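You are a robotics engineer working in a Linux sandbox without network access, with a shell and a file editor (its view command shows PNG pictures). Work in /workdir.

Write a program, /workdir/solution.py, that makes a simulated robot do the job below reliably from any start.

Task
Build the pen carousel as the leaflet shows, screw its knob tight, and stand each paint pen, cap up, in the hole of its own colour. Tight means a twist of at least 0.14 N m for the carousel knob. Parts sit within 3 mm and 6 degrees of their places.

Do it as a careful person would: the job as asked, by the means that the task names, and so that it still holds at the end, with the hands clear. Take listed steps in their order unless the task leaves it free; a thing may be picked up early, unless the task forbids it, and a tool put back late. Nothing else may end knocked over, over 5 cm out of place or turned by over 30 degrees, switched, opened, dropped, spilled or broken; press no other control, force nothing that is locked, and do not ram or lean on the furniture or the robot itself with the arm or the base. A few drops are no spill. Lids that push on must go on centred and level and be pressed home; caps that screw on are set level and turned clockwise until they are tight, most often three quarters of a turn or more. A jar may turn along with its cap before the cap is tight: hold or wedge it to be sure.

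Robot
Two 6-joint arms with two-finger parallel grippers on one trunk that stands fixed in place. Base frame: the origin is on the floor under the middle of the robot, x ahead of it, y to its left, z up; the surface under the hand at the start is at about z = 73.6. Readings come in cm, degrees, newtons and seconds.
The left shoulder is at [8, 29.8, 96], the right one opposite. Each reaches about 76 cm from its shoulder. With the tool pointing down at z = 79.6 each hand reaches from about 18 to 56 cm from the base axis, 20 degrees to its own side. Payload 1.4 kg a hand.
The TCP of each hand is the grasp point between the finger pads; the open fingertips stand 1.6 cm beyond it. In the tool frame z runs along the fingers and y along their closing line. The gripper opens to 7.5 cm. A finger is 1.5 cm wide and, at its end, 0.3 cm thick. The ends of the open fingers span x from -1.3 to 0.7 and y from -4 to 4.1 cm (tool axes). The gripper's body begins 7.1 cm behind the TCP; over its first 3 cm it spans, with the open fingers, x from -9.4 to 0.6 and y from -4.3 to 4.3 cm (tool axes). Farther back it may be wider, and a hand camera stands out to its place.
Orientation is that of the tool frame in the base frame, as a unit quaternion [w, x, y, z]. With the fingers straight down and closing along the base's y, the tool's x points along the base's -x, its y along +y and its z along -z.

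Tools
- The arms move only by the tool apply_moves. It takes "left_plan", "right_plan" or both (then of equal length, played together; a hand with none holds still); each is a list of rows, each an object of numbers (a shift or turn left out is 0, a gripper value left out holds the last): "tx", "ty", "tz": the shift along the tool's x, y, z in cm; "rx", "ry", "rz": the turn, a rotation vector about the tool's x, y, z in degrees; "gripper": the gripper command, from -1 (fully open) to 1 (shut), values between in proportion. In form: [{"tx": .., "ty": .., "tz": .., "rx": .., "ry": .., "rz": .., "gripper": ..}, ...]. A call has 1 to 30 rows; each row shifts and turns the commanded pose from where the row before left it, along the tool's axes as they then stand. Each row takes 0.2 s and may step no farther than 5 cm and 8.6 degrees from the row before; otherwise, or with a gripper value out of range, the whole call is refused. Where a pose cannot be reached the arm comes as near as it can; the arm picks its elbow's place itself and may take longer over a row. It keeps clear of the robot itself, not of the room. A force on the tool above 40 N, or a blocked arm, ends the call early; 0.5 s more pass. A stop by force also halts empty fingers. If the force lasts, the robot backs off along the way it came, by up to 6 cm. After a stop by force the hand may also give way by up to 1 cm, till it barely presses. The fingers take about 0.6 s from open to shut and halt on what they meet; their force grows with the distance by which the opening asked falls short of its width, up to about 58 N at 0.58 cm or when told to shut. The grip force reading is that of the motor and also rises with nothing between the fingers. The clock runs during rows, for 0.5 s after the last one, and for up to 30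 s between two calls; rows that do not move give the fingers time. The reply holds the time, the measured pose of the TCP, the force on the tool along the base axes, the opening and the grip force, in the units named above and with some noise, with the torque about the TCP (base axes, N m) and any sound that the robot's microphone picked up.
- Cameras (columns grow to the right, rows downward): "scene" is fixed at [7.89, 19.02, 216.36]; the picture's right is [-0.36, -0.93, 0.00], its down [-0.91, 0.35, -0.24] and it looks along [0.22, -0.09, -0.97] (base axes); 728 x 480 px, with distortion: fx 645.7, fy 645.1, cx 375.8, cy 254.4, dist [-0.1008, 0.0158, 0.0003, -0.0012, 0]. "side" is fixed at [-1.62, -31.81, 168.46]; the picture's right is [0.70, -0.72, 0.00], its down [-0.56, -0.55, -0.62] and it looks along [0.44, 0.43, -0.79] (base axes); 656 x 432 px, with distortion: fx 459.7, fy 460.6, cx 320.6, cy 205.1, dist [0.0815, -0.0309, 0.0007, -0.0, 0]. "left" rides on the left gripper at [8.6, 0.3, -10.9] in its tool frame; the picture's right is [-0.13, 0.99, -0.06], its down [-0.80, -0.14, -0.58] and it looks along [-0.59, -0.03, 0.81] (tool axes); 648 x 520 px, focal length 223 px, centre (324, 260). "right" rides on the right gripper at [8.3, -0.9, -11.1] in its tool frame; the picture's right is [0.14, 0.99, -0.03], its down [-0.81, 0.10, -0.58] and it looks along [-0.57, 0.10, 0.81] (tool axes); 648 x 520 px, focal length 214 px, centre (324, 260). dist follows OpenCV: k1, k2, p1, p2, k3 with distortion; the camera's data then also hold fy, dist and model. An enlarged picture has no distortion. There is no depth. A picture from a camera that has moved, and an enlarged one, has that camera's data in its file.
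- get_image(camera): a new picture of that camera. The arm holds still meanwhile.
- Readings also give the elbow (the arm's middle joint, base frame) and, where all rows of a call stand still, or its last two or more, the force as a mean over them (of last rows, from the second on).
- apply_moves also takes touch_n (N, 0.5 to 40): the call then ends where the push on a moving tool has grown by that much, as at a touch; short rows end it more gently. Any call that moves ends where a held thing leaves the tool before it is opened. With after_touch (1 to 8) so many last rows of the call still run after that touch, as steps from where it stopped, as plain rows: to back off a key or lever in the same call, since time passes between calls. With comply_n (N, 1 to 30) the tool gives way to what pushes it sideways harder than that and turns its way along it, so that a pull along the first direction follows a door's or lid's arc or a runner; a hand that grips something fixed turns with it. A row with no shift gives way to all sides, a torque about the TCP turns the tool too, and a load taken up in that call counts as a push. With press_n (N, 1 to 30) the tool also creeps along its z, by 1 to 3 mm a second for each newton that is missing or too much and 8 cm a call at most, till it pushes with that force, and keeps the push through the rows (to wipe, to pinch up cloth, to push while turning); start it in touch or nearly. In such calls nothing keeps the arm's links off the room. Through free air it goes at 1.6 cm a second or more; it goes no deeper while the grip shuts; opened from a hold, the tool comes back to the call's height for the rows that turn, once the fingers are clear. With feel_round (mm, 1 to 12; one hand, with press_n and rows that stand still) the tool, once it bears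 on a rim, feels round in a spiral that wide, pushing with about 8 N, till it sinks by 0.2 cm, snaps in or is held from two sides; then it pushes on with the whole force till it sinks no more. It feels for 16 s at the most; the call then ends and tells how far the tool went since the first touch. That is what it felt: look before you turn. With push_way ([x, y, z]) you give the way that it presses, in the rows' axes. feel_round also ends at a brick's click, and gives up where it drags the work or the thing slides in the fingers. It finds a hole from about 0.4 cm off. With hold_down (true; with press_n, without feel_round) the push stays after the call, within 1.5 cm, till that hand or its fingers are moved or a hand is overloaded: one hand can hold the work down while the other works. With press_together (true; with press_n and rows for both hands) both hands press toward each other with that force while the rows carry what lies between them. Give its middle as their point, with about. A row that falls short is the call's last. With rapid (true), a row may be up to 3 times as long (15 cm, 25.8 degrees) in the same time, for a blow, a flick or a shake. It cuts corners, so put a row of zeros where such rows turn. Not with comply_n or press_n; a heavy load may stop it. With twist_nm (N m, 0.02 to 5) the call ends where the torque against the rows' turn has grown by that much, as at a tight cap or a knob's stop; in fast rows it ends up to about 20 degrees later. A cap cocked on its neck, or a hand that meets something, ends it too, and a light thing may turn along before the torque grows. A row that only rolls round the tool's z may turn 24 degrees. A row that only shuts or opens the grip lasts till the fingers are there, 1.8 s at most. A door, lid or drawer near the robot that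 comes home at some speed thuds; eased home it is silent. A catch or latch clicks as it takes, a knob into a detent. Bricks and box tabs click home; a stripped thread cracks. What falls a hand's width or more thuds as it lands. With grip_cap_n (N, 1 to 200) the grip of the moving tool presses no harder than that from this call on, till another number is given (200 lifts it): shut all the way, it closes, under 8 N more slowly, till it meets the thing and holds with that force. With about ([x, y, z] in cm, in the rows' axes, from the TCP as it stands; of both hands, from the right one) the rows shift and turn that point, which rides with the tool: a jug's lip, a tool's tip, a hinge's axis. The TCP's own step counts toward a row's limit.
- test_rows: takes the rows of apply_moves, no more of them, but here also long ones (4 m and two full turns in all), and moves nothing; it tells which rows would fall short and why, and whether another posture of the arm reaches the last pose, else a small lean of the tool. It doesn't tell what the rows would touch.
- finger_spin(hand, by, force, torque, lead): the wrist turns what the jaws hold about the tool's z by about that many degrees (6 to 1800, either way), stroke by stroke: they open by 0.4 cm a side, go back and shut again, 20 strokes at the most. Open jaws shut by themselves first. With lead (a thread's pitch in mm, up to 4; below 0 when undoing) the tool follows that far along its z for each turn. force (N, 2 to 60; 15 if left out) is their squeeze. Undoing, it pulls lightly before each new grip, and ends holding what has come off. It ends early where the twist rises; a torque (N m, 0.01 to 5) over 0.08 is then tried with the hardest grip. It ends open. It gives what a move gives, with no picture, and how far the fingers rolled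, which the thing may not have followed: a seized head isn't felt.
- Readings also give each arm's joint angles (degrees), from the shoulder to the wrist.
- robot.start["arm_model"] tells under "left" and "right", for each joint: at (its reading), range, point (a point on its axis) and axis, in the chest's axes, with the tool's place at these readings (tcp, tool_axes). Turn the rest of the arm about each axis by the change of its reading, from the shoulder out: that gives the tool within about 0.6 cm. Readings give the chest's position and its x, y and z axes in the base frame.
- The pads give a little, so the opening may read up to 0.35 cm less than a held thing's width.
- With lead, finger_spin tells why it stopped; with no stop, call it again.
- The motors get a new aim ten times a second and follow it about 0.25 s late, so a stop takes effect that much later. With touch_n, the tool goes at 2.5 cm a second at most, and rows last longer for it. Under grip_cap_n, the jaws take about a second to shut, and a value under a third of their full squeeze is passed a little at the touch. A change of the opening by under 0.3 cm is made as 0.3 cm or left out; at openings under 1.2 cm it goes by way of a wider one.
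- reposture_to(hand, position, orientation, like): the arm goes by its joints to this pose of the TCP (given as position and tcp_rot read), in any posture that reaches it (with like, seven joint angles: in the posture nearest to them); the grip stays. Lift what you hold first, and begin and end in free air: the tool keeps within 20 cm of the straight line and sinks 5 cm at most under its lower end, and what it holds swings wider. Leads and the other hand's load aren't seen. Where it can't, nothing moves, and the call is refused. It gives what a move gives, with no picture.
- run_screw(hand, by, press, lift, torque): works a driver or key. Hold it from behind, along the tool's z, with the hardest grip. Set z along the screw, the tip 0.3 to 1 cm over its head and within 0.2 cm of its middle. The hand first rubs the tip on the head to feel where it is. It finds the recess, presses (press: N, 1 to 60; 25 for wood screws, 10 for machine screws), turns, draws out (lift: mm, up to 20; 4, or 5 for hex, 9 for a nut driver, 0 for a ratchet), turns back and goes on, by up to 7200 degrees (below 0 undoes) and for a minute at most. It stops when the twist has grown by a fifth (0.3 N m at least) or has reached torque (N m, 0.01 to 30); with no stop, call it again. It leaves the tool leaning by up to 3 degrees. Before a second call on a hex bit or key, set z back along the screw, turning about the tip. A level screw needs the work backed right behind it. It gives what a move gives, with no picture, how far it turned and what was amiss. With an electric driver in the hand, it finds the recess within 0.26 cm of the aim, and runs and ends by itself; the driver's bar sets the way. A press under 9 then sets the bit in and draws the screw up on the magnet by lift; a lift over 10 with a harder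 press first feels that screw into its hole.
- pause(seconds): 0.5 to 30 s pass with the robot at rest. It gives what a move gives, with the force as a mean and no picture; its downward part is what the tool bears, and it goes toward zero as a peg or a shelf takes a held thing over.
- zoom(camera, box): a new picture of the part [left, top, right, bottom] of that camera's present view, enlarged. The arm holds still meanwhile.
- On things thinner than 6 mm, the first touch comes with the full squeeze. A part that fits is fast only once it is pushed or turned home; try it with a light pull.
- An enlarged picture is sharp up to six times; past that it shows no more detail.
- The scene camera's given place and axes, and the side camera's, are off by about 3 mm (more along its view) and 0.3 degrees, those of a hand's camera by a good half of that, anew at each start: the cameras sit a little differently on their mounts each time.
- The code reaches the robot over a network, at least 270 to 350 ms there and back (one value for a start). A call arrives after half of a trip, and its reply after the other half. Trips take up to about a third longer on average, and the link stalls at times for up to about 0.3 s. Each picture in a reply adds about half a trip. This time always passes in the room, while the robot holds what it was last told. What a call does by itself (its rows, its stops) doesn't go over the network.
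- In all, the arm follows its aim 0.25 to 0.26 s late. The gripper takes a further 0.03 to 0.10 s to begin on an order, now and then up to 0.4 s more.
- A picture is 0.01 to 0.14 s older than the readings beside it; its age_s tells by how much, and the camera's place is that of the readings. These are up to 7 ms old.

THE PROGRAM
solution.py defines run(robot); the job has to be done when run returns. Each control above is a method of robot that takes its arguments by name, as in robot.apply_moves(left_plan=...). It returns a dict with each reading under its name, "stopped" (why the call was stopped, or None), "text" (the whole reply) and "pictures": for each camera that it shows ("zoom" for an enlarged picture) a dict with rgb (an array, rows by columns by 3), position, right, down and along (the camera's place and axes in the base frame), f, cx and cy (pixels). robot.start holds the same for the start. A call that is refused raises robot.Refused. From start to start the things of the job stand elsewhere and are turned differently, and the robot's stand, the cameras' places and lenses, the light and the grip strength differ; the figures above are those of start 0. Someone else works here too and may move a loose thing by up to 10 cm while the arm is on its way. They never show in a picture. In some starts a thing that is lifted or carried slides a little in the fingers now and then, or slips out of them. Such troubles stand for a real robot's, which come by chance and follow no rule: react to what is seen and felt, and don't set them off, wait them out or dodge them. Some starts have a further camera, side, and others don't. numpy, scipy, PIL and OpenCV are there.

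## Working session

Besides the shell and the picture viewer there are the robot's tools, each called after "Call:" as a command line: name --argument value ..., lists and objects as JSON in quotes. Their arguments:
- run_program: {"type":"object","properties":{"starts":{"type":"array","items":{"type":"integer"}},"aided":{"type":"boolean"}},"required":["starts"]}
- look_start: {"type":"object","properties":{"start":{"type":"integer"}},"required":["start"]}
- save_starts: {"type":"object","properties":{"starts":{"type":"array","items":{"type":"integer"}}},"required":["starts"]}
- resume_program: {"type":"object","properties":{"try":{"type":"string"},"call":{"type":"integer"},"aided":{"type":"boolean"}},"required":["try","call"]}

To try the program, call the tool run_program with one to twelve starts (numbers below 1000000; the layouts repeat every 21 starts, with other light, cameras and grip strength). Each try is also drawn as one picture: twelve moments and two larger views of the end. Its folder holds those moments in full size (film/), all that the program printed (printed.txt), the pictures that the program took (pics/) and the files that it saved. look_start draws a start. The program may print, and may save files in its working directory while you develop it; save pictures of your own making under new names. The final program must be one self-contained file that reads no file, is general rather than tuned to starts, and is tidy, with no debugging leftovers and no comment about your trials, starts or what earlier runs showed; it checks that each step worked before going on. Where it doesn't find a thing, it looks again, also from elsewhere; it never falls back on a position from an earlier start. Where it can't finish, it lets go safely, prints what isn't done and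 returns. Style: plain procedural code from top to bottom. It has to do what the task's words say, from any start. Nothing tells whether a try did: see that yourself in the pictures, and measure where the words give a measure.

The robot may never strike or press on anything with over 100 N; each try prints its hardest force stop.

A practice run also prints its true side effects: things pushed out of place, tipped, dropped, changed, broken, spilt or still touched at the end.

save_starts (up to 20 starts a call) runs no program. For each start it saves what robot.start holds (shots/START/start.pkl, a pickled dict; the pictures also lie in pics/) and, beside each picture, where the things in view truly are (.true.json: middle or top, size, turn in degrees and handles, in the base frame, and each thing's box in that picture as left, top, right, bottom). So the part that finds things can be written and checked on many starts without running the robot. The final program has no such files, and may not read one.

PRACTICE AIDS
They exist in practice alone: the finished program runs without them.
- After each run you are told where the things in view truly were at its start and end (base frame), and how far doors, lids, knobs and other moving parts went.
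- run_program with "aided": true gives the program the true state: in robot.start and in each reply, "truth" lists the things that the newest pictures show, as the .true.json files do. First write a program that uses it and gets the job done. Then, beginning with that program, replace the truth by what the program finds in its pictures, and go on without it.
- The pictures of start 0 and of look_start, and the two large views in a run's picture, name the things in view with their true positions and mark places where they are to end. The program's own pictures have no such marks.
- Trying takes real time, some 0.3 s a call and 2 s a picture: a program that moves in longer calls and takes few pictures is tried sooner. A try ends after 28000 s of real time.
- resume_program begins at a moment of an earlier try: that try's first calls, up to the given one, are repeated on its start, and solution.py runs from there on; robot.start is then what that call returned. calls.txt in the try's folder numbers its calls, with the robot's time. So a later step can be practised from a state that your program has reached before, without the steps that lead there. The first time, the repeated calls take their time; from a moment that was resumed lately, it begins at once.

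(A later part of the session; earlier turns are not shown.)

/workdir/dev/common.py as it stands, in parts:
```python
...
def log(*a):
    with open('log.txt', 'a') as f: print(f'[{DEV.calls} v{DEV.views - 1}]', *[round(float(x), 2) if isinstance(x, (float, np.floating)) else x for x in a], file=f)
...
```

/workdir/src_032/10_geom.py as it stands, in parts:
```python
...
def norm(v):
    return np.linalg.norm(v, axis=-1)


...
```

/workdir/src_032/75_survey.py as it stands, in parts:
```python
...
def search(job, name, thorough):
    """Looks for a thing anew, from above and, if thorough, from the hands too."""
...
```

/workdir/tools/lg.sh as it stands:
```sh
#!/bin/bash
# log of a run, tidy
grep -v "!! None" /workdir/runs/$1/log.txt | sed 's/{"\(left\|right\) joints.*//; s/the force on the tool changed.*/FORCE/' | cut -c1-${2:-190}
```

View /workdir/v/a.png

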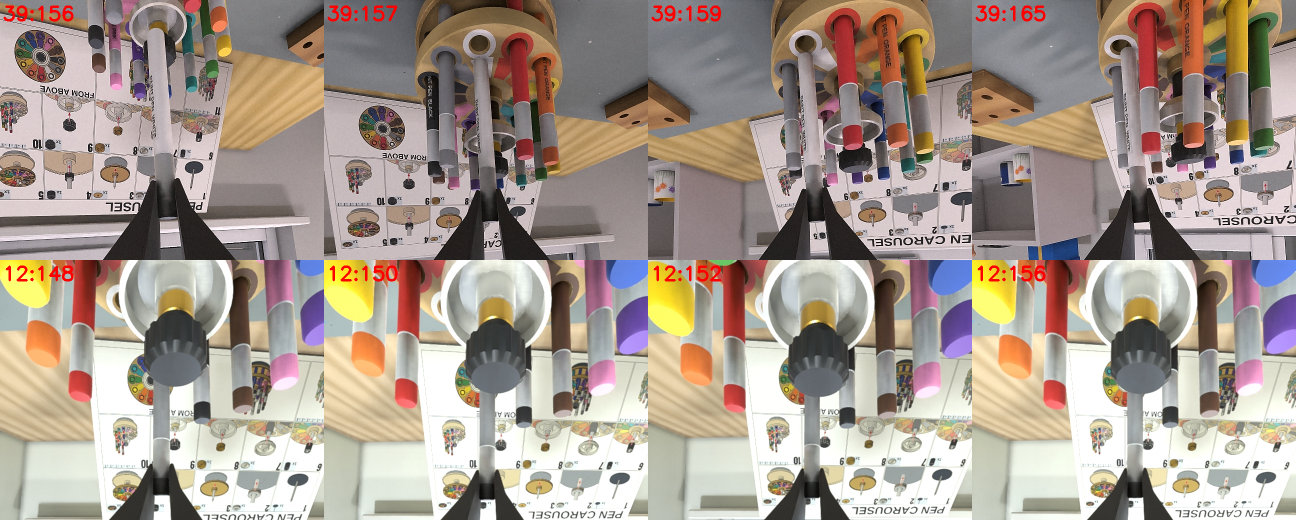

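```bash
cd /workdir; cat > tools/t84.py <<'E'
import re,glob,numpy as np
np.set_printoptions(precision=2,suppress=True,linewidth=200)
v=lambda s: np.array([float(x) for x in s.split()])
n=0
for f in sorted(glob.glob('/workdir/runs/02[3478]_*/log.txt')+glob.glob('/workdir/runs/03[2-9]_*/log.txt')):
    name='';k=0
    for l in open(f):
        if 'BRING' in l: name=' '.join(l.split()[3:-1])
        if ' plan ' in l: k=0
        if re.search(r'  (grip|GRIP) ',l):
            a=re.findall(r"\[([^\]]*)\]",l); n+=1; k+=1
            moved,rot=v(a[3]),v(a[4]); t=v(a[5]) if len(a)>5 else None
            if np.linalg.norm(moved)>0.62 or abs(moved[2])>0.4 or t is not None and abs(t).max()>0.75 and '94' not in f:
                print(f.split('/')[-2],a[0].split()[0],name,k,'G' if 'GRIP' in l else 'g',v(a[2]),'moved',moved,'piv',rot[1],'truth',t)
print(n)
E
python3 tools/t84.py | cut -c1-150
```

```text
023_start64 467 green pen 1 g [22.6 23.6 23.2 22.2] moved [ 0.54 -0.46  0.02] piv -1.2 truth [-0.02  0.04  0.1 ]
023_start64 778 white pen 1 g [16.3 14.5 16.5 16.1] moved [ 0.43  0.42 -0.2 ] piv -1.69 truth None
023_start65 733 red pen 1 G [20.3 22.  22.3 20.4] moved [0.68 0.03 0.18] piv -1.61 truth [-0.13 -0.09  0.05]
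023_start65 841 teal pen 1 g [23.6 22.2 23.6 22.8] moved [ 0.8  -0.05  0.01] piv -1.99 truth [-0.06 -0.11  0.02]
023_start65 897 purple pen 1 g [23.  23.4 23.8 22.8] moved [ 0.77 -0.04  0.15] piv -1.63 truth [-0.06 -0.08 -0.04]
023_start65 982 black pen 1 g [23.4 23.7 23.  23.6] moved [ 0.62 -0.33  0.06] piv -1.14 truth None
023_start66 382 orange pen 1 g [22.1 22.6 21.8 21.9] moved [ 0.66 -0.19 -0.03] piv -1.8 truth [ 0.52 -0.07 -0.13]
023_start66 408 yellow pen 1 g [20.8 18.4 20.  19.5] moved [ 0.66 -0.21  0.08] piv -1.54 truth [ 0.76 -0.21 -0.17]
023_start66 411 yellow pen 2 g [39.6 42.3 43.2 43.5] moved [-0.01  0.   -0.  ] piv 0.03 truth [ 0.93 -0.27 -0.16]
023_start66 438 green pen 1 g [23.2 23.3 22.3 22.7] moved [0.27 0.57 0.14] piv -1.67 truth [ 0.45  0.03 -0.15]
023_start66 471 green pen 1 g [23.7 23.7 24.3 24.8] moved [ 0.64 -0.17  0.19] piv -1.8 truth [ 0.43 -0.08 -0.17]
023_start66 525 blue pen 1 g [22.8 23.2 22.9 23.1] moved [ 0.7  -0.19  0.14] piv -1.88 truth [ 0.49 -0.18 -0.21]
023_start66 555 purple pen 1 g [23.1 22.4 22.7 22.8] moved [0.65 0.07 0.02] piv -1.13 truth [ 0.58 -0.03 -0.2 ]
023_start66 640 brown pen 1 G [17.4 21.2 19.7 19.7] moved [0.4  0.57 0.42] piv -1.3 truth [ 0.6   0.02 -0.08]
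023_start66 674 black pen 1 g [23.6 23.7 23.  22.9] moved [ 0.61 -0.14  0.  ] piv -1.07 truth None
023_start66 730 white pen 1 g [16.7 16.8 17.7 16.4] moved [0.59 0.52 0.01] piv -1.85 truth None
023_start69 429 orange pen 1 g [21.9 22.4 23.  22.6] moved [ 0.41 -0.54  0.01] piv -1.3 truth [-0.18  0.01 -0.  ]
023_start69 568 purple pen 1 g [22.2 23.4 23.5 24. ] moved [0.4  0.68 0.09] piv -1.31 truth [-0.25  0.18 -0.03]
023_start69 658 black pen 1 g [23.5 23.1 23.7 20.6] moved [ 0.47 -0.4   0.11] piv -1.63 truth None
023_start69 702 grey pen 1 G [17.3 18.1 19.3 19.8] moved [0.6  0.27 0.14] piv -3.08 truth None
023_start70 232 short spacer 1 G [8.4 9.1 9.3 9.3] moved [ 0.09 -0.   -0.44] piv 2.66 truth [-0.52 -0.17 -0.02]
023_start70 476 red pen 1 g [22.3 22.7 21.5 21.7] moved [0.48 0.48 0.1 ] piv -1.45 truth [-0.36 -0.19  0.15]
023_start70 504 orange pen 1 g [19.2 18.7 20.  19.8] moved [0.48 0.41 0.08] piv -1.41 truth [-0.4  -0.08  0.07]
023_start70 590 teal pen 1 G [20.  20.1 22.4 22.3] moved [ 0.5  -0.52  0.17] piv -1.45 truth [-0.38 -0.32  0.16]
023_start70 853 white pen 1 g [20.7 19.4 17.6 20. ] moved [ 0.72 -0.27  0.09] piv -1.98 truth None
023_start74 198 orange pen 1 g [22.3 22.1 22.5 21.9] moved [ 0.77 -0.07  0.2 ] piv -1.86 truth [0.25 0.04 0.07]
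023_start74 219 yellow pen 1 G [19.3 21.3 21.2 21.1] moved [0.81 0.1  0.32] piv -2.63 truth [0.25 0.09 0.  ]
023_start74 565 green pen 1 g [21.6 22.4 21.2 20.1] moved [ 0.43 -0.59  0.01] piv -1.36 truth [ 0.27 -0.13  0.  ]
023_start74 740 black pen 1 g [21.4 21.9 23.1 22.1] moved [0.67 0.35 0.  ] piv -1.51 truth None
023_start74 771 grey pen 1 g [21.7 23.3 21.9 19.9] moved [ 0.59 -0.42  0.09] piv -1.4 truth None
023_start74 803 white pen 1 g [18.  18.5 19.  17.9] moved [0.66 0.37 0.06] piv -1.22 truth None
023_start75 516 red pen 1 g [23.2 24.4 23.7 22.1] moved [ 0.47 -0.42  0.15] piv -1.44 truth [ 0.23 -0.16  0.45]
023_start75 644 teal pen 1 g [22.1 22.1 22.  21. ] moved [0.56 0.32 0.01] piv -0.9 truth [ 0.09 -0.21  0.42]
023_start75 763 brown pen 1 g [22.7 21.9 21.  22.2] moved [0.56 0.34 0.01] piv -1.32 truth [ 0.11 -0.16  0.35]
023_start75 821 grey pen 1 g [20.4 20.1 21.4 20.9] moved [ 0.72 -0.14  0.2 ] piv -1.59 truth None
023_start75 852 white pen 1 g [18.5 19.5 18.7 17.9] moved [ 0.55  0.31 -0.08] piv -0.76 truth None
023_start76 470 red pen 1 g [23.2 21.5 22.4 21.1] moved [ 0.59 -0.25  0.15] piv -1.41 truth [ 0.29  0.32 -0.02]
023_start76 497 orange pen 1 g [21.7 22.4 22.7 19.6] moved [ 0.6  -0.35  0.21] piv -1.5 truth [ 0.38  0.26 -0.07]
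023_start76 669 pink pen 1 g [20.9 20.9 22.5 22.9] moved [ 0.61 -0.26  0.04] piv -1.51 truth [ 0.26  0.42 -0.07]
023_start76 712 brown pen 1 g [24.2 23.8 24.5 24.4] moved [ 0.46  0.42 -0.01] piv -1.31 truth [ 0.19  0.42 -0.14]
023_start76 744 black pen 1 g [23.4 23.9 22.8 22.7] moved [ 0.68 -0.33  0.11] piv -1.81 truth None
023_start78 133 short spacer 1 G [5.7 6.2 6.4 6.2] moved [-0.08 -0.14  0.09] piv 1.42 truth [-0.79 -0.11 -0.36]
023_start78 135 short spacer 2 g [12.8 12.7 13.  12.3] moved [-0.09 -0.09  0.02] piv 0.04 truth [-0.77 -0.25 -0.31]
023_start78 371 red pen 1 g [22.9 22.5 22.8 23.2] moved [ 0.61 -0.21  0.01] piv -1.99 truth [-0.39 -0.16 -0.26]
023_start78 454 green pen 1 g [22.3 23.5 23.1 22.7] moved [0.71 0.05 0.04] piv -1.13 truth [-0.4  -0.03 -0.3 ]
023_start78 540 purple pen 1 g [22.9 24.3 23.  24.9] moved [ 0.65 -0.44 -0.03] piv -1.56 truth [-0.5  -0.23 -0.18]
023_start78 686 white pen 1 G [15.8 16.7 18.6 19.1] moved [0.72 0.7  0.04] piv -2.93 truth None
023_start80 78 thrust bearing 1 g [11.8 12.3  9.4  9.3] moved [ 0.08  0.02 -0.05] piv -0.05 truth [0.8  0.09 0.16]
023_start80 226 brass collar 1 G [5.5 5.6 6.4 7. ] moved [ 0.21 -0.22  0.02] piv 1.55 truth [ 0.81 -0.1   0.16]
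023_start80 493 orange pen 1 g [20.9 21.4 20.8 20.8] moved [0.65 0.29 0.02] piv -1.56 truth [ 0.63 -0.06  0.21]
023_start80 497 orange pen 2 g [41.5 42.3 40.4 41.1] moved [-0.01 -0.   -0.  ] piv 0.21 truth [0.8  0.03 0.14]
023_start80 525 yellow pen 2 g [39.6 40.4 39.6 40.4] moved [-0.01 -0.03 -0.  ] piv 0.22 truth [0.76 0.04 0.12]
023_start80 580 teal pen 2 g [41.5 43.7 44.7 44.5] moved [-0.01  0.    0.  ] piv 0.02 truth [ 0.77 -0.22  0.14]
023_start80 605 blue pen 1 g [22.9 23.6 23.1 21.2] moved [ 0.4  -0.49  0.08] piv -1.59 truth [ 0.53 -0.12  0.26]
023_start80 716 black pen 1 g [22.7 23.  22.7 22. ] moved [ 0.51 -0.44  0.04] piv -1.78 truth None
024_start63 175 long spacer 1 g [10.7  9.9 10.3  9.9] moved [0.11 0.15 0.5 ] piv -1.1 truth [-0.23 -0.18 -0.34]
024_start63 488 teal pen 1 g [21.3 22.  18.8 19.2] moved [0.58 0.27 0.03] piv -1.29 truth [-0.08 -0.23 -0.35]
024_start63 609 brown pen 1 g [21.9 20.9 20.5 21.1] moved [ 0.71 -0.14 -0.04] piv -1.22 truth [-0.08 -0.24 -0.36]
024_start63 665 grey pen 1 g [22.3 21.3 21.  22.1] moved [ 0.49  0.38 -0.  ] piv -1.42 truth None
024_start68 488 green pen 1 g [22.1 23.9 22.4 22.6] moved [ 0.51 -0.41  0.26] piv -1.5 truth [-0.19 -0.01 -0.52]
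024_start68 611 pink pen 1 g [22.5 21.  22.1 21.8] moved [0.67 0.37 0.02] piv -1.55 truth [-0.26  0.22 -0.63]
024_start68 638 brown pen 1 g [23.8 24.  24.6 24.4] moved [0.46 0.45 0.16] piv -1.06 truth [-0.26  0.12 -0.59]
024_start71 103 pen tray 1 g [28.  28.5 27.9 28.5] moved [-0.09 -0.02  0.06] piv -0.12 truth [-0.79 -0.25 -0.22]
024_start71 105 pen tray 2 g [55.9 56.5 57.3 55.6] moved [ 0.01 -0.01 -0.  ] piv 0.19 truth [-0.8  -0.25 -0.25]
024_start71 131 short spacer 2 g [15.6 14.9 15.3 15.5] moved [ 0.  0. -0.] piv 0.17 truth [-0.76 -0.21 -0.26]
024_start71 397 orange pen 1 g [20.2 20.2 20.3 20.3] moved [ 0.53 -0.6   0.13] piv -1.7 truth [-0.54 -0.31 -0.29]
024_start71 399 orange pen 2 g [19.1 20.4 20.1 18.7] moved [-0.01  0.    0.01] piv -1.93 truth [-0.78 -0.1  -0.23]
024_start71 402 orange pen 3 g [39.5 40.  37.8 39.6] moved [-0.01  0.02  0.  ] piv 0.07 truth [-0.79 -0.1  -0.21]
024_start71 428 yellow pen 2 g [41.1 41.  40.4 41.3] moved [-0.03 -0.   -0.  ] piv -0.06 truth [-0.77 -0.13 -0.22]
024_start71 535 purple pen 1 g [22.3 21.4 22.1 20.5] moved [0.66 0.36 0.09] piv -1.09 truth [-0.47 -0.17 -0.33]
024_start71 591 brown pen 1 g [21.  20.9 22.2 21.3] moved [ 0.3  -0.53  0.13] piv -1.23 truth [-0.62 -0.3  -0.3 ]
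024_start72 404 orange pen 1 g [21.2 21.2 21.  20.8] moved [ 0.68 -0.36  0.02] piv -1.36 truth [ 0.12  0.51 -0.21]
024_start72 459 green pen 1 g [21.7 23.9 22.6 22.5] moved [-0.18  0.16  0.02] piv 1.89 truth [-0.27  0.76 -0.09]
024_start72 462 green pen 2 G [39.3 39.3 41.6 45.9] moved [ 0.77 -0.69  0.04] piv -3.51 truth [ 0.23  0.22 -0.16]
024_start72 570 purple pen 1 g [24.4 25.2 24.6 24.5] moved [ 0.37  0.6  -0.05] piv -1.54 truth [ 0.11  0.37 -0.21]
024_start72 602 pink pen 1 g [18.6 18.2 19.2 18.6] moved [ 0.62 -0.07 -0.06] piv -1.13 truth [-0.18  0.51 -0.1 ]
024_start72 632 brown pen 1 g [24.  24.5 25.6 24.2] moved [0.3  0.62 0.04] piv -2.06 truth [ 0.07  0.33 -0.19]
024_start72 665 black pen 1 g [24.  22.8 23.3 23.3] moved [ 0.52 -0.35 -0.02] piv -1.24 truth None
024_start72 696 grey pen 1 g [19.4 19.2 19.5 19.8] moved [0.53 0.34 0.03] piv -1.33 truth None
024_start72 733 white pen 1 g [18.  18.3 18.4 17.6] moved [ 0.57 -0.43 -0.28] piv -0.29 truth None
024_start73 457 green pen 1 g [20.9 21.6 21.6 22. ] moved [0.67 0.13 0.14] piv -1.87 truth [ 0.17  0.2  -0.37]
024_start73 483 teal pen 1 g [21.  20.6 21.9 19.1] moved [0.65 0.08 0.2 ] piv -1.87 truth [ 0.21  0.09 -0.35]
024_start73 508 blue pen 1 g [22.3 21.9 21.3 21.3] moved [ 0.85 -0.36  0.05] piv -1.94 truth [ 0.19  0.01 -0.36]
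024_start73 538 purple pen 1 g [19.5 20.2 20.9 20.5] moved [0.53 0.34 0.15] piv -1.54 truth [ 0.46 -0.08 -0.47]
024_start73 596 brown pen 1 g [19.9 19.4 20.3 19.8] moved [ 0.63 -0.07  0.01] piv -1.14 truth [ 0.33  0.07 -0.39]
024_start73 756 white pen 1 g [17.1 18.7 18.2 18.2] moved [ 0.48  0.52 -0.  ] piv -2.03 truth None
024_start77 391 red pen 1 g [21.5 22.3 22.  19.4] moved [0.58 0.3  0.05] piv -0.83 truth [-0.45 -0.14  0.09]
024_start77 419 orange pen 1 g [19.5 18.6 19.3 19.8] moved [ 0.47  0.48 -0.01] piv -1.6 truth [-0.37 -0.12  0.12]
024_start77 444 yellow pen 1 g [21.9 23.  22.3 21.9] moved [0.49 0.42 0.06] piv -1.67 truth [-0.32 -0.23  0.14]
024_start77 536 blue pen 1 g [21.8 21.7 21.2 21.2] moved [ 0.58 -0.41  0.21] piv -1.74 truth [-0.49 -0.32 -0.02]
024_start77 564 purple pen 1 g [24.2 23.1 22.9 23.6] moved [ 0.51 -0.42  0.14] piv -1.57 truth [-0.45 -0.27  0.02]
024_start77 593 pink pen 1 g [21.5 20.9 20.  21.1] moved [0.52 0.4  0.15] piv -2.22 truth [-0.43 -0.18  0.09]
024_start77 624 brown pen 1 g [21.7 22.  21.9 23.6] moved [ 0.66 -0.33  0.07] piv -1.53 truth [-0.38 -0.29 -0.01]
024_start77 683 grey pen 1 g [19.1 17.  18.4 19.4] moved [ 0.65  0.1  -0.02] piv -1.01 truth None
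024_start77 686 grey pen 2 G [35.  34.8 39.6 34.8] moved [-0.79 -0.46  0.02] piv 3.41 truth None
024_start77 706 grey pen 5 G [17.8 17.8 19.  19.8] moved [0.92 0.72 0.06] piv -4.84 truth None
024_start77 737 white pen 1 g [17.3 18.8 18.6 18.5] moved [ 0.47 -0.59 -0.24] piv -0.91 truth None
024_start79 501 blue pen 1 g [22.5 22.8 21.6 22.1] moved [0.49 0.31 0.27] piv -1.69 truth [0.02 0.27 0.05]
024_start79 556 pink pen 1 g [17.5 18.3 18.1 18. ] moved [0.63 0.01 0.2 ] piv -1.4 truth [-0.08  0.13  0.12]
024_start79 747 white pen 1 g [17.5 16.9 16.4 16.1] moved [ 0.81  0.18 -0.05] piv -1.64 truth None
024_start81 148 colour wheel 1 g [105.8 108.7 108.4 108.3] moved [ 0.1  -0.21  0.12] piv -1.46 truth [-0.06 -0.38  0.79]
024_start81 150 colour wheel 2 g [215.  215.  213.2 216.2] moved [-0. -0. -0.] piv 0.02 truth [-0.15 -0.27  0.87]
024_start81 480 green pen 1 g [22.  21.7 22.8 22.9] moved [0.55 0.34 0.04] piv -0.81 truth [ 0.2  -0.24  0.33]
024_start81 509 teal pen 1 g [22.4 22.3 22.9 22.5] moved [ 0.35 -0.52 -0.03] piv -1.43 truth [ 0.19 -0.35  0.37]
024_start81 567 purple pen 1 g [21.3 22.2 21.2 22. ] moved [0.59 0.18 0.08] piv -0.82 truth [ 0.28 -0.34  0.28]
024_start81 594 pink pen 1 g [21.8 22.4 22.7 22.4] moved [ 0.46  0.58 -0.06] piv -1.15 truth [ 0.22 -0.39  0.35]
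024_start81 619 brown pen 1 g [21.2 21.3 22.  22.6] moved [0.59 0.48 0.03] piv -1.8 truth [ 0.21 -0.38  0.25]
024_start82 370 red pen 1 g [21.6 22.3 21.8 21.3] moved [ 0.48 -0.39  0.29] piv -1.23 truth [ 0.55 -0.24  0.09]
024_start82 609 brown pen 1 g [24.3 25.1 22.5 24.3] moved [ 0.58 -0.28  0.24] piv -0.93 truth [ 0.51 -0.37  0.05]
024_start97 405 orange pen 1 G [18.3 21.6 19.1 19.7] moved [ 0.68 -0.37  0.11] piv -1.01 truth [ 0.02 -0.02  0.07]
024_start97 434 yellow pen 1 g [21.8 21.7 22.1 22.2] moved [ 0.76 -0.05  0.16] piv -1.78 truth [-0.02  0.12  0.06]
024_start97 488 teal pen 1 g [22.8 23.4 20.7 21.2] moved [ 0.54  0.5  -0.01] piv -1.07 truth [-0.12  0.09 -0.  ]
024_start97 516 blue pen 1 g [21.2 22.2 21.7 22.2] moved [ 0.59  0.45 -0.  ] piv -1.06 truth [-0.09  0.13 -0.04]
024_start97 546 purple pen 1 g [22.4 22.5 23.1 23.1] moved [ 0.64 -0.02 -0.06] piv -1.82 truth [-0.09  0.2   0.  ]
024_start97 574 pink pen 1 g [22.  20.5 19.2 21.2] moved [ 0.7  -0.22 -0.15] piv -0.94 truth [-0.01  0.05  0.06]
024_start97 604 brown pen 1 g [23.6 23.6 23.5 23.9] moved [ 0.56  0.45 -0.08] piv -0.8 truth [-0.04  0.22  0.04]
027_start100 441 green pen 1 g [21.4 21.8 21.6 21.5] moved [0.64 0.03 0.12] piv -0.88 truth [-0.13  0.07 -0.14]
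027_start100 547 pink pen 1 g [18.7 18.1 18.6 18.1] moved [ 0.67  0.03 -0.01] piv -1.18 truth [-0.2   0.17 -0.16]
027_start100 604 black pen 1 g [24.1 22.7 24.2 24.3] moved [0.6  0.15 0.18] piv -1.41 truth None
027_start100 630 grey pen 1 g [21.3 21.  21.5 21.1] moved [ 0.62 -0.24  0.08] piv -1.42 truth None
027_start100 657 white pen 1 g [17.3 17.3 18.1 17.9] moved [ 0.65  0.15 -0.19] piv -0.66 truth None
027_start118 416 orange pen 1 g [20.3 21.  19.9 14.6] moved [ 0.54 -0.41  0.29] piv -1.78 truth [ 0.12 -0.08  0.05]
027_start118 666 black pen 1 g [22.5 21.7 22.7 22.7] moved [ 0.58 -0.32  0.13] piv -1.41 truth None
027_start85 209 nib dish 1 g [25.8 24.7 22.8 23.9] moved [0.1  0.17 0.42] piv -0.08 truth [-0.15  0.49  0.36]
027_start85 504 teal pen 1 g [22.1 21.1 22.2 21.8] moved [0.56 0.31 0.05] piv -1.27 truth [0.08 0.48 0.26]
027_start85 672 grey pen 1 g [18.5 18.  18.2 17.7] moved [0.51 0.55 0.05] piv -0.94 truth None
027_start85 706 white pen 2 G [22.3 25.7 25.6 26. ] moved [ 0.36  0.44 -0.51] piv -0.69 truth None
027_start86 111 pen tray 1 g [33.9 33.7 34.  34. ] moved [-0.14 -0.01 -0.2 ] piv 0.21 truth [-0.01 -0.89  0.06]
027_start86 133 short spacer 1 g [9.1 9.  9.3 9. ] moved [-0.04 -0.04  0.13] piv -0.1 truth [-0.08 -0.79  0.16]
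027_start86 135 short spacer 2 g [18.4 18.9 18.8 18. ] moved [ 0.01  0.01 -0.03] piv 0.34 truth [-0.02 -0.85  0.08]
027_start86 155 colour wheel 1 g [109.7 110.5 109.3 110.9] moved [ 0.18 -0.02  0.09] piv -0.91 truth [ 0.02 -1.03  0.27]
027_start86 157 colour wheel 2 g [216.6 219.3 218.7 217.1] moved [ 0. -0.  0.] piv -0.01 truth [-0.04 -0.83  0.26]
027_start86 177 long spacer 1 g [12.6 12.7 13.1 13.2] moved [ 0.1  -0.05  0.01] piv -0.21 truth [ 0.07 -0.86 -0.03]
027_start86 179 long spacer 2 g [25.5 25.9 25.5 25.5] moved [0.01 0.   0.  ] piv -0.24 truth [ 0.04 -0.92 -0.07]
027_start86 199 nib dish 1 g [37.9 37.7 37.8 37.4] moved [0.21 0.01 0.09] piv 0.05 truth [-0.11 -0.91  0.02]
027_start86 201 nib dish 2 g [72.7 73.2 73.3 73.7] moved [-0.01  0.01  0.  ] piv 0.07 truth [-0.07 -0.76 -0.01]
027_start86 221 brass collar 1 g [8.3 9.  8.2 7.9] moved [ 0.18 -0.14 -0.12] piv 0.32 truth [ 0.1  -0.94 -0.09]
027_start86 223 brass collar 2 G [17.  17.9 17.6 18.8] moved [-0.02 -0.01  0.01] piv -0.17 truth [ 0.1  -1.06 -0.11]
027_start86 370 red pen 1 g [23.5 23.6 22.4 23.9] moved [ 0.15 -0.    0.03] piv 0.11 truth [ 0.03 -0.87  0.15]
027_start86 373 red pen 2 g [43.4 43.5 43.3 42.5] moved [-0.01 -0.   -0.  ] piv 0.08 truth [ 0.09 -0.88  0.09]
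027_start86 397 orange pen 1 g [20.7 20.  21.5 20.9] moved [ 0.39 -0.09  0.29] piv -0.93 truth [ 0.06 -1.04  0.1 ]
027_start86 400 orange pen 2 g [41.8 43.4 41.4 41.3] moved [-0.05  0.03 -0.01] piv 0.49 truth [ 0.   -1.03  0.14]
027_start86 423 yellow pen 1 g [21.1 20.7 21.1 20.8] moved [0.78 0.26 0.  ] piv -1.58 truth [ 0.   -0.78 -0.04]
027_start86 425 yellow pen 2 g [22.  20.4 20.9 21.6] moved [-0.01  0.   -0.01] piv 0.07 truth [-0.02 -0.8  -0.05]
027_start86 428 yellow pen 3 g [36.9 37.6 36.2 36.4] moved [-0.01 -0.    0.01] piv -0.02 truth [-0.06 -0.79  0.06]
027_start86 452 green pen 1 g [20.  20.2 20.6 20.8] moved [0.74 0.1  0.13] piv -1.35 truth [-0.04 -0.85 -0.03]
027_start86 480 teal pen 1 g [23.1 23.5 23.9 24.2] moved [ 0.35  0.14 -0.01] piv 0.06 truth [-0.03 -0.88  0.04]
027_start86 483 teal pen 2 g [41.  41.9 39.  39.3] moved [-0.01  0.   -0.  ] piv 0.2 truth [ 0.09 -0.84  0.01]
027_start86 533 purple pen 1 g [24.4 22.9 24.  22.8] moved [ 0.44 -0.09  0.17] piv -0.05 truth [ 0.1  -0.86 -0.05]
027_start86 537 purple pen 2 g [36.3 36.7 36.7 37. ] moved [-0. -0. -0.] piv 0.07 truth [ 0.03 -0.76  0.01]
027_start86 562 pink pen 1 g [19.8 18.5 20.9 20.3] moved [ 0.64 -0.27 -0.32] piv -1.23 truth [-0.06 -0.93  0.02]
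027_start86 565 pink pen 2 g [33.7 35.2 34.1 34.9] moved [ 0.02 -0.02 -0.05] piv 1.08 truth [ 0.06 -0.91  0.01]
027_start86 589 brown pen 1 g [22.  23.3 22.7 23.5] moved [0.78 0.09 0.11] piv -1.65 truth [-0.02 -0.77  0.  ]
027_start88 483 teal pen 1 g [21.8 21.9 22.8 21.8] moved [0.6  0.22 0.  ] piv -1.59 truth [-0.08 -0.16  0.07]
027_start88 546 purple pen 1 g [21.7 21.9 22.3 22.8] moved [ 0.61  0.42 -0.03] piv -1.18 truth [-0.09 -0.09  0.15]
027_start88 679 grey pen 4 G [35.4 38.3 33.7 39.1] moved [ 0.57 -0.64  0.05] piv -3.95 truth None
027_start88 705 white pen 1 g [16.6 17.5 17.3 17.6] moved [ 0.73 -0.45 -0.14] piv -0.51 truth None
027_start91 207 nib dish 1 G [18.  20.3 19.9 18.2] moved [0.08 0.19 0.45] piv 0.03 truth [-0.16 -0.28 -0.16]
027_start91 395 orange pen 1 G [19.9 21.7 22.4 21.4] moved [0.63 0.52 0.09] piv -2.37 truth [-0.32 -0.34 -0.2 ]
027_start91 454 green pen 1 g [21.  21.5 22.2 21.6] moved [0.62 0.33 0.1 ] piv -1.43 truth [-0.08 -0.41 -0.16]
027_start94 368 red pen 1 g [24.1 24.9 24.1 22.7] moved [ 0.26  0.62 -0.19] piv -0.78 truth [ 0.63 -1.07  0.72]
027_start94 396 orange pen 1 g [21.9 23.  21.7 22.9] moved [ 0.36  0.59 -0.05] piv -1.58 truth [ 0.68 -1.19  0.79]
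027_start94 769 blue pen 1 g [22.  21.9 22.  22.8] moved [ 0.49  0.62 -0.12] piv -2.51 truth [ 0.65 -1.26  0.61]
027_start94 796 purple pen 1 G [22.  22.2 24.6 24.4] moved [ 0.29  0.62 -0.31] piv -0.62 truth [ 0.61 -1.3   0.61]
027_start94 983 grey pen 1 g [19.7 19.1 19.7 18.7] moved [0.07 0.62 0.36] piv -0.04 truth None
027_start94 1015 white pen 1 g [19.  18.  20.2 20.3] moved [ 0.55  0.7  -0.09] piv -1.88 truth None
027_start95 217 orange pen 1 g [24.2 24.2 24.8 23.8] moved [ 0.61  0.13 -0.07] piv -0.91 truth [ 0.33  0.06 -0.07]
027_start95 238 yellow pen 1 g [22.6 22.1 20.7 22. ] moved [0.64 0.16 0.29] piv -1.27 truth [ 0.33  0.06 -0.11]
027_start95 581 green pen 1 G [21.7 24.4 24.  21.4] moved [ 0.43 -0.51 -0.09] piv -1.15 truth [ 0.34 -0.17 -0.04]
027_start95 611 teal pen 1 g [23.1 23.3 23.8 23.2] moved [ 0.35  0.65 -0.02] piv -1.33 truth [ 0.33  0.04 -0.13]
027_start95 695 pink pen 1 g [20.4 19.3 19.4 18.3] moved [ 0.58 -0.3  -0.04] piv -1.87 truth [0.33 0.08 0.  ]
027_start95 822 white pen 1 g [21.  19.8 20.5 20.6] moved [0.74 0.4  0.08] piv -1.5 truth None
027_start96 497 red pen 1 g [24.7 25.6 26.  25.4] moved [ 0.54 -0.41 -0.  ] piv -1.32 truth [-0.12 -0.13  0.21]
027_start96 799 black pen 1 g [24.  24.4 24.2 23.8] moved [ 0.79  0.11 -0.08] piv -1.68 truth None
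027_start96 873 white pen 1 g [17.6 19.2 17.4 18.2] moved [ 0.54  0.42 -0.04] piv -1.45 truth None
028_start101 390 red pen 1 g [21.6 22.8 22.7 22.9] moved [ 0.44 -0.44  0.08] piv -2.01 truth [ 0.51 -0.21  0.12]
028_start101 421 orange pen 1 g [21.8 20.4 20.4 21.2] moved [ 0.64  0.29 -0.03] piv -1.47 truth [0.42 0.03 0.17]
028_start101 448 yellow pen 1 g [20.6 18.8 20.5 20.6] moved [0.63 0.25 0.06] piv -1.57 truth [0.3  0.02 0.11]
028_start101 477 green pen 1 g [21.  21.7 21.7 20.5] moved [ 0.64 -0.02 -0.12] piv -1.34 truth [ 0.41 -0.11  0.08]
028_start101 653 black pen 1 g [23.1 23.  22.  23.7] moved [ 0.55 -0.29 -0.12] piv -1.29 truth None
028_start101 710 white pen 1 g [20.1 19.7 18.9 19.2] moved [ 0.43  0.7  -0.24] piv -0.7 truth None
028_start103 398 orange pen 1 g [21.1 21.1 21.2 21.8] moved [0.5  0.48 0.17] piv -1.45 truth [ 0.38 -0.17 -0.04]
028_start115 566 pink pen 1 g [21.4 20.9 19.6 20.1] moved [0.68 0.1  0.12] piv -1.32 truth [ 0.53  0.05 -0.23]
028_start123 589 pink pen 1 g [21.8 23.1 22.9 23. ] moved [ 0.56  0.29 -0.18] piv -0.58 truth [ 0.49  0.05 -0.32]
028_start123 616 brown pen 1 g [23.5 23.2 24.  22.8] moved [0.57 0.37 0.09] piv -1.56 truth [ 0.59  0.06 -0.38]
028_start89 395 red pen 1 G [15.2 22.9 17.7 23.9] moved [ 0.21  0.28 -0.96] piv 0.07 truth [-0.11  0.13  0.2 ]
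028_start89 424 orange pen 1 g [23.1 23.9 23.1 22.8] moved [0.4  0.54 0.02] piv -1.59 truth [-0.08  0.23  0.19]
028_start89 485 green pen 1 g [24.2 22.8 23.8 23.6] moved [ 0.57 -0.33  0.03] piv -1.67 truth [-0.1   0.07  0.19]
028_start89 665 black pen 1 g [24.9 24.8 23.9 24.5] moved [ 0.52 -0.44  0.  ] piv -1.7 truth None
028_start89 692 grey pen 1 G [18.4 23.2 21.7 21.8] moved [ 0.5  -0.46  0.04] piv -1.12 truth None
028_start89 723 white pen 1 g [21.  19.9 19.9 20.2] moved [ 0.61  0.39 -0.09] piv -1.71 truth None
028_start90 138 short spacer 1 g [10.1 10.2 10.5 10.5] moved [ 0.09 -0.2   0.62] piv 0.96 truth [ 0.08 -0.19 -0.27]
028_start92 395 orange pen 1 g [20.2 19.8 20.3 19.9] moved [ 0.55 -0.55  0.01] piv -1.32 truth [-0.13 -0.26 -0.16]
028_start92 421 yellow pen 1 g [21.  20.9 22.1 21. ] moved [ 0.55 -0.46  0.04] piv -1.62 truth [-0.16 -0.19 -0.19]
028_start92 447 green pen 1 g [21.3 20.7 20.5 20.6] moved [ 0.75 -0.34  0.05] piv -1.05 truth [-0.05 -0.15 -0.21]
028_start92 477 teal pen 1 g [20.9 22.2 21.1 21.8] moved [ 0.55 -0.54  0.1 ] piv -1.38 truth [-0.17 -0.33 -0.24]
028_start92 505 blue pen 1 g [22.3 22.9 22.8 19.7] moved [0.5  0.48 0.11] piv -1.63 truth [-0.26 -0.13 -0.18]
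028_start92 650 grey pen 1 g [21.9 22.1 21.6 22.7] moved [ 0.47  0.43 -0.04] piv -1.04 truth None
028_start92 692 white pen 1 g [18.9 19.6 18.9 19.1] moved [ 0.63  0.21 -0.09] piv -0.51 truth None
028_start93 373 red pen 1 g [23.5 23.7 23.2 23.7] moved [0.57 0.36 0.07] piv -1.75 truth [ 0.12 -0.05 -0.31]
028_start93 457 green pen 1 g [25.7 23.5 25.4 25.4] moved [ 0.69 -0.42  0.08] piv -1.19 truth [ 0.26 -0.19 -0.19]
028_start93 568 purple pen 1 g [23.3 24.1 23.8 23.9] moved [0.46 0.6  0.06] piv -1.93 truth [ 0.23 -0.06 -0.29]
028_start93 627 brown pen 1 g [23.1 23.4 23.  22.7] moved [0.44 0.52 0.11] piv -1.76 truth [ 0.19  0.05 -0.23]
028_start93 656 black pen 1 g [23.9 22.7 22.8 24.6] moved [ 0.57 -0.41  0.06] piv -1.5 truth None
028_start93 686 grey pen 1 G [17.9 19.7 19.8 19.4] moved [0.6  0.41 0.18] piv -1.54 truth None
028_start93 718 white pen 1 G [16.2 19.9 16.4 19.6] moved [ 0.64 -0.35 -0.71] piv -0.18 truth None
028_start98 390 red pen 1 g [22.7 22.3 24.2 22.1] moved [0.56 0.61 0.04] piv -1.14 truth [-0.02  0.26 -0.07]
028_start98 420 orange pen 1 g [20.4 20.9 21.7 20.9] moved [ 0.28  0.73 -0.16] piv -1.09 truth [-0.08  0.11 -0.09]
028_start98 477 green pen 1 g [24.1 24.8 23.9 23.6] moved [ 0.28 -0.65  0.16] piv -1.62 truth [-0.2   0.14  0.01]
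028_start98 509 teal pen 1 g [23.1 22.6 22.4 22.9] moved [0.65 0.46 0.04] piv -1.61 truth [ 0.01  0.09 -0.11]
028_start98 537 blue pen 1 g [23.7 22.6 21.1 21.7] moved [ 0.54 -0.35  0.12] piv -1.8 truth [-0.15  0.23 -0.08]
028_start98 655 black pen 1 g [23.7 23.6 22.8 23.6] moved [ 0.56 -0.51  0.1 ] piv -2.01 truth None
028_start98 689 grey pen 1 G [16.7 18.1 18.5 19.7] moved [ 0.69  0.43 -0.09] piv -1.5 truth None
028_start99 447 green pen 1 g [21.3 20.3 21.2 20.8] moved [ 0.69 -0.22 -0.08] piv -1.98 truth [-0.19 -0.04  0.25]
028_start99 505 blue pen 1 g [24.7 24.  24.4 24.7] moved [0.53 0.33 0.07] piv -1.45 truth [-0.02 -0.06  0.15]
028_start99 596 brown pen 1 G [19.6 22.6 21.2 20.7] moved [ 0.48 -0.56  0.08] piv -1.95 truth [-0.1  -0.14  0.37]
028_start99 625 black pen 1 G [17.9 19.2 20.4 20.2] moved [ 0.58 -0.36 -0.12] piv -3.36 truth None
028_start99 684 white pen 1 g [16.9 17.5 17.5 15.8] moved [ 0.68  0.58 -0.18] piv -2.24 truth None
028_start99 713 white pen 1 g [18.3 16.4 19.4 19.6] moved [0.48 0.44 0.03] piv -0.82 truth None
032_start106 487 green pen 1 g [24.8 24.2 23.3 24. ] moved [ 0.53 -0.46 -0.03] piv -1.18 truth [0.22 0.11 0.12]
032_start106 575 purple pen 1 g [22.8 23.4 22.7 22.3] moved [ 0.54 -0.46  0.15] piv -1.51 truth [0.15 0.1  0.09]
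032_start106 602 pink pen 1 g [19.7 17.7 19.  18.7] moved [ 0.37 -0.57 -0.03] piv -1.67 truth [0.06 0.18 0.1 ]
032_start106 748 white pen 1 G [14.2 16.3 16.5 14.2] moved [ 0.67  0.71 -0.3 ] piv -0.85 truth None
032_start107 493 orange pen 1 g [23.2 23.3 22.5 21.9] moved [ 0.68 -0.19  0.05] piv -1.39 truth [-0.12  0.01 -0.27]
032_start107 520 yellow pen 1 g [20.3 21.1 20.8 20.4] moved [0.62 0.25 0.13] piv -1.95 truth [-0.09  0.19 -0.31]
032_start107 576 teal pen 1 g [23.  23.  23.2 22.9] moved [0.68 0.11 0.2 ] piv -1.89 truth [-0.13  0.15 -0.34]
032_start107 628 purple pen 1 g [23.1 24.2 24.4 24.7] moved [0.52 0.25 0.23] piv -0.76 truth [-0.18  0.27 -0.42]
032_start107 655 pink pen 1 G [18.6 18.3 21.7 20.3] moved [ 0.92 -0.22  0.18] piv -2.24 truth [-0.06  0.1  -0.38]
032_start107 684 brown pen 1 g [23.9 23.7 23.7 22.8] moved [0.68 0.07 0.12] piv -2.14 truth [-0.13  0.12 -0.35]
032_start107 711 black pen 1 g [24.6 23.8 24.  24.5] moved [ 0.61 -0.15  0.09] piv -1.39 truth None
032_start107 739 grey pen 1 g [22.2 23.6 23.6 22.9] moved [ 0.8  -0.13  0.13] piv -1.29 truth None
032_start108 399 orange pen 1 g [21.8 22.2 21.9 21.2] moved [ 0.66 -0.12  0.09] piv -1.52 truth [ 0.25  0.16 -0.07]
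032_start108 458 green pen 1 g [21.  21.3 21.5 21.3] moved [0.6 0.4 0.2] piv -1.4 truth [ 0.35  0.29 -0.08]
032_start108 484 green pen 1 g [24.8 23.3 24.4 23.9] moved [ 0.68 -0.06  0.2 ] piv -1.34 truth [0.31 0.23 0.03]
032_start108 673 black pen 1 g [23.2 24.3 23.5 24. ] moved [ 0.71 -0.13  0.05] piv -1.35 truth None
032_start108 734 white pen 1 g [18.  18.4 19.  19. ] moved [0.64 0.67 0.04] piv -2.84 truth None
032_start109 716 white pen 1 g [18.7 19.2 18.5 18.5] moved [ 0.54 -0.41 -0.18] piv -0.1 truth None
032_start110 483 green pen 1 g [23.1 21.3 22.6 23.1] moved [ 0.57 -0.31  0.09] piv -0.75 truth [-0.15 -0.36  0.18]
032_start110 598 purple pen 1 g [24.  23.3 23.1 24.2] moved [0.62 0.36 0.08] piv -1.45 truth [-0.28 -0.29  0.12]
032_start110 627 pink pen 1 g [22.2 22.3 21.2 21.9] moved [0.67 0.24 0.04] piv -1.29 truth [-0.35 -0.27  0.18]
032_start111 578 pink pen 1 g [17.1 17.4 16.6 16.3] moved [ 0.59 -0.68 -0.11] piv -1.63 truth [-0.09  0.   -0.28]
032_start112 375 red pen 1 g [22.3 21.  21.4 22.7] moved [0.53 0.51 0.07] piv -1.22 truth [ 0.11 -0.14  0.  ]
032_start112 433 yellow pen 1 g [20.7 20.7 20.6 20.3] moved [0.14 0.6  0.18] piv -0.93 truth [ 0.05 -0.12  0.01]
032_start112 463 green pen 1 g [22.6 21.1 21.4 21. ] moved [0.37 0.51 0.11] piv -1.32 truth [ 0.12 -0.12  0.07]
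032_start112 632 black pen 1 G [19.9 19.8 20.7 22.4] moved [ 0.15 -0.07 -0.45] piv 2.51 truth None
032_start117 402 red pen 1 g [23.4 23.5 23.  21.8] moved [ 0.48 -0.45 -0.13] piv -0.9 truth [ 0.09 -0.3  -0.05]
032_start117 526 teal pen 1 g [22.5 22.9 22.3 23.4] moved [0.42 0.49 0.05] piv -1.33 truth [ 0.04 -0.13  0.07]
032_start117 617 pink pen 1 g [17.7 17.8 16.7 17.8] moved [ 0.49 -0.4  -0.01] piv -0.56 truth [-0.   -0.18  0.07]
032_start122 502 teal pen 1 g [21.6 23.6 23.7 23.3] moved [ 0.55 -0.44 -0.2 ] piv -1.41 truth [ 0.47 -0.39 -0.22]
032_start122 587 pink pen 1 g [20.8 22.5 21.7 22.4] moved [ 0.35  0.29 -0.84] piv -1.79 truth [ 0.32 -0.4  -0.32]
032_start122 646 black pen 1 g [22.5 23.3 23.  24. ] moved [ 0.58 -0.31  0.12] piv -1.6 truth None
032_start129 360 red pen 1 g [23.4 23.5 22.5 23.7] moved [ 0.61 -0.07  0.17] piv -1.52 truth [ 0.17 -0.18 -0.09]
032_start129 387 orange pen 1 g [22.2 22.6 22.6 22.7] moved [ 0.63 -0.05  0.15] piv -1.5 truth [ 0.21 -0.16 -0.08]
032_start129 496 teal pen 1 g [21.8 21.7 22.5 21.4] moved [0.58 0.08 0.21] piv -1.72 truth [ 0.09 -0.22 -0.1 ]
032_start129 554 purple pen 1 g [21.3 21.5 20.7 20.5] moved [0.49 0.38 0.17] piv -0.94 truth [ 0.15 -0.19 -0.12]
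032_start129 702 white pen 1 g [19.  17.7 18.2 16.5] moved [ 0.37  0.59 -0.02] piv -0.71 truth None
032_start139 415 orange pen 1 g [20.8 21.4 20.7 21.2] moved [ 0.59 -0.32  0.15] piv -1.77 truth [ 0.06 -0.03  0.24]
032_start139 666 black pen 1 g [21.9 23.1 22.9 22.1] moved [ 0.59 -0.22  0.19] piv -1.64 truth None
032_start139 697 grey pen 1 g [21.6 22.1 21.8 22.6] moved [0.41 0.49 0.14] piv -1.11 truth None
032_start139 729 white pen 1 G [15.6 17.1 17.1 18.7] moved [-0.59  0.6   1.49] piv 3.17 truth None
032_start139 731 white pen 2 g [15.2 15.6 15.3 16.5] moved [-0.48 -0.15  0.46] piv 1.99 truth None
032_start139 735 white pen 3 G [26.8 32.4 28.2 30.3] moved [ 0.53  0.16 -0.48] piv -0.12 truth None
032_start139 779 white pen 14 G [13.9 13.3 15.8 15.8] moved [-1.18  0.13  0.04] piv 4.1 truth None
032_start139 781 white pen 15 G [14.  17.9 13.5 18.1] moved [-0.17  0.02 -1.15] piv 0.89 truth None
032_start139 880 white pen 1 g [12.4 12.9 11.1 13.2] moved [-0.44 -0.69 -0.2 ] piv 1.1 truth None
032_start139 882 white pen 2 G [13.3 14.6  9.5 14.7] moved [-0.25 -0.23 -0.81] piv 3.62 truth None
032_start139 888 white pen 4 G [20.6 31.6 26.4 30.1] moved [0.78 0.7  1.17] piv 0.57 truth None
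2266
```

```bash
cd /workdir; tools/lg.sh 032_start112 150 | awk '/BRING grey/{f=1} /BRING white/{f=0} f' | grep -v "sighted colour wheel s" | cut -c1-135; sed -n '/^def locate/,$p' src/50_shapes.py
```

```text
[647 v143] BRING grey pen home_sites
[647 v143]  plan ('left', 45, 0.0, 2.0, 'colour wheel', array([50.11, 18.36, 79.26]))
[651 v145]   sighted grey pen l [0.67 0.64] moved [ 0.07  0.02 -0.04] [ 0.16  0.41 -0.  ] 
[658 v146]   wheel turned -0.1
[660 v147]   grip [0.64 0.63 0.64 0.63] [20.2 19.6 19.3 19.3] moved [0.12 0.05 0.21] [-0.86 -0.33 -0.45] gap 1.12 
[664 v148]   GRIP [0.67 0.67 0.63 0.63] [29.9 33.2 31.8 31.4] moved [-0.41 -0.08 -0.03] [-0.58  2.92 -0.22] gap 1.12 
[664 v148]   sighted colour wheel l [0.62] moved [-0.03 -0.14  0.02] [ 0.    0.   -0.04] truth d[-0.06 -0.37  0.13] tilt 0
[670 v148]   MISSED 4 [0.47 0.03 0.47]
[673 v149]   grip [0.71 0.71 0.7  0.71] [20.3 19.8 19.3 22. ] moved [0.11 0.02 0.  ] [ 1.14 -0.69  0.94] gap 1.12 
[676 v150]   GRIP [0.69 0.68 0.71 0.71] [32.3 31.4 35.4 35.7] moved [-0.   -0.   -0.01] [-0.73  0.25 -0.63] gap 1.12 
[676 v150]   sighted colour wheel l [0.6] moved [ 0.01 -0.03  0.  ] [ 0.    0.   -0.21] truth d[-0.02 -0.27  0.11] tilt 0
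[683 v150]   MISSED 6 [ 0.28 -0.02  0.32]
[686 v151]   grip [0.7  0.7  0.69 0.7 ] [20.5 19.2 20.7 19.9] moved [-0.36 -0.07  0.01] [-1.69  1.38 -1.46] gap 1.12 
[689 v152]   grip [0.69 0.69 0.69 0.68] [32.8 33.2 32.6 32.4] moved [-0.01  0.    0.  ] [-0.82  0.01 -0.7 ] gap 1.12 
[689 v152]   sighted colour wheel l [0.59] moved [-0.04 -0.06  0.04] [-0.   -0.    0.99] truth d[-0.07 -0.3   0.15] tilt 0
[697 v152]   MISSED 4 [ 0.12 -0.07  0.3 ]
[700 v153]   grip [0.7  0.7  0.69 0.69] [20.4 19.1 20.6 19.8] moved [0.46 0.05 0.02] [ 1.23 -2.27  0.77] gap 1.12 
[703 v154]   grip [0.71 0.71 0.7  0.71] [34.5 33.4 34.6 32.8] moved [-0.01 -0.   -0.  ] [0.85 0.01 0.84] gap 1.12 
[703 v154]   sighted colour wheel l [0.54] moved [ 0.02 -0.03  0.04] [ 0.    0.   -0.06] truth d[-0.01 -0.27  0.15] tilt 0
[710 v154]   MISSED 5 [0.38 0.04 0.29]
[713 v155]   grip [0.7  0.7  0.69 0.69] [23.8 22.7 22.8 21.6] moved [-0.24 -0.04  0.02] [0.75 0.88 0.8 ] gap 1.12 
[716 v156]   grip [0.7  0.68 0.69 0.71] [36.7 34.1 34.1 33.3] moved [-0. -0. -0.] [-0.27  0.06 -0.23] gap 1.12 
[716 v156]   sighted colour wheel l [0.57] moved [ 0.   -0.02  0.02] [-0.   -0.    0.13] truth d[-0.03 -0.26  0.13] tilt 0
[721 v156]   MISSED 4 [ 0.35 -0.15  0.57]
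[724 v157]   grip [0.75 0.75 0.75 0.76] [22.1 23.8 20.7 22.9] moved [ 0.03 -0.02  0.01] [ 0.82 -0.16  0.59] gap 1.12 
[726 v158]   grip [0.75 0.75 0.74 0.75] [46.4 44.4 46.  45.5] moved [ 0.01  0.   -0.01] [-1.06  0.07 -0.98] gap 1.12 
[733 v158]   lowered 3 [ 0.2   0.02 -0.08]
[736 v159]   sighted grey pen l [0.66] moved [0.12 0.02 0.02] [-0.19 -0.61 -0.  ] 
[736 v159]  plan ('left', 45, 0.0, 2.5, 'colour wheel', array([50.11, 18.43, 79.26]))
[740 v161]   sighted grey pen l [0.66 0.67] moved [-0.08 -0.05 -0.03] [ 0.35  0.92 -0.  ] 
[747 v162]   wheel turned -0.55
[749 v163]   grip [0.65 0.65 0.65 0.66] [20.6 20.5 21.1 21.4] moved [0.14 0.01 0.12] [-0.64 -0.05 -0.34] gap 1.12 
[753 v164]   grip [0.65 0.65 0.65 0.65] [33.  35.1 32.5 33. ] moved [ 0.    0.01 -0.01] [0.4  0.31 0.5 ] gap 1.12 
[753 v164]   sighted colour wheel l [0.64] moved [-0.01 -0.03  0.02] [-0.   -0.    0.08] truth d[-0.04 -0.27  0.13] tilt 0
[758 v164]   eased 4 [ 0.03 -0.04  0.  ]
[761 v164]   lowered 3 [ 0.06 -0.04  0.08]
[764 v165]   sighted grey pen l [0.68] moved [ 0.04 -0.15 -0.13] [-0.69  1.32 -0.02] 
[764 v165] done grey pen tries 2 cpu 96.79 wall 2627.29 MB 270
def locate(shape, guesses, scale, views, spread):
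    """Searches round each guessed pose and fits the shape at the best find."""
    finds = [search_shape(shape, guess, scale, views, spread) for guess in guesses]
    pose, _ = max(finds, key=lambda find: find[1])
    return fit_shape(shape, pose, scale, views, spread, 0.15)
```

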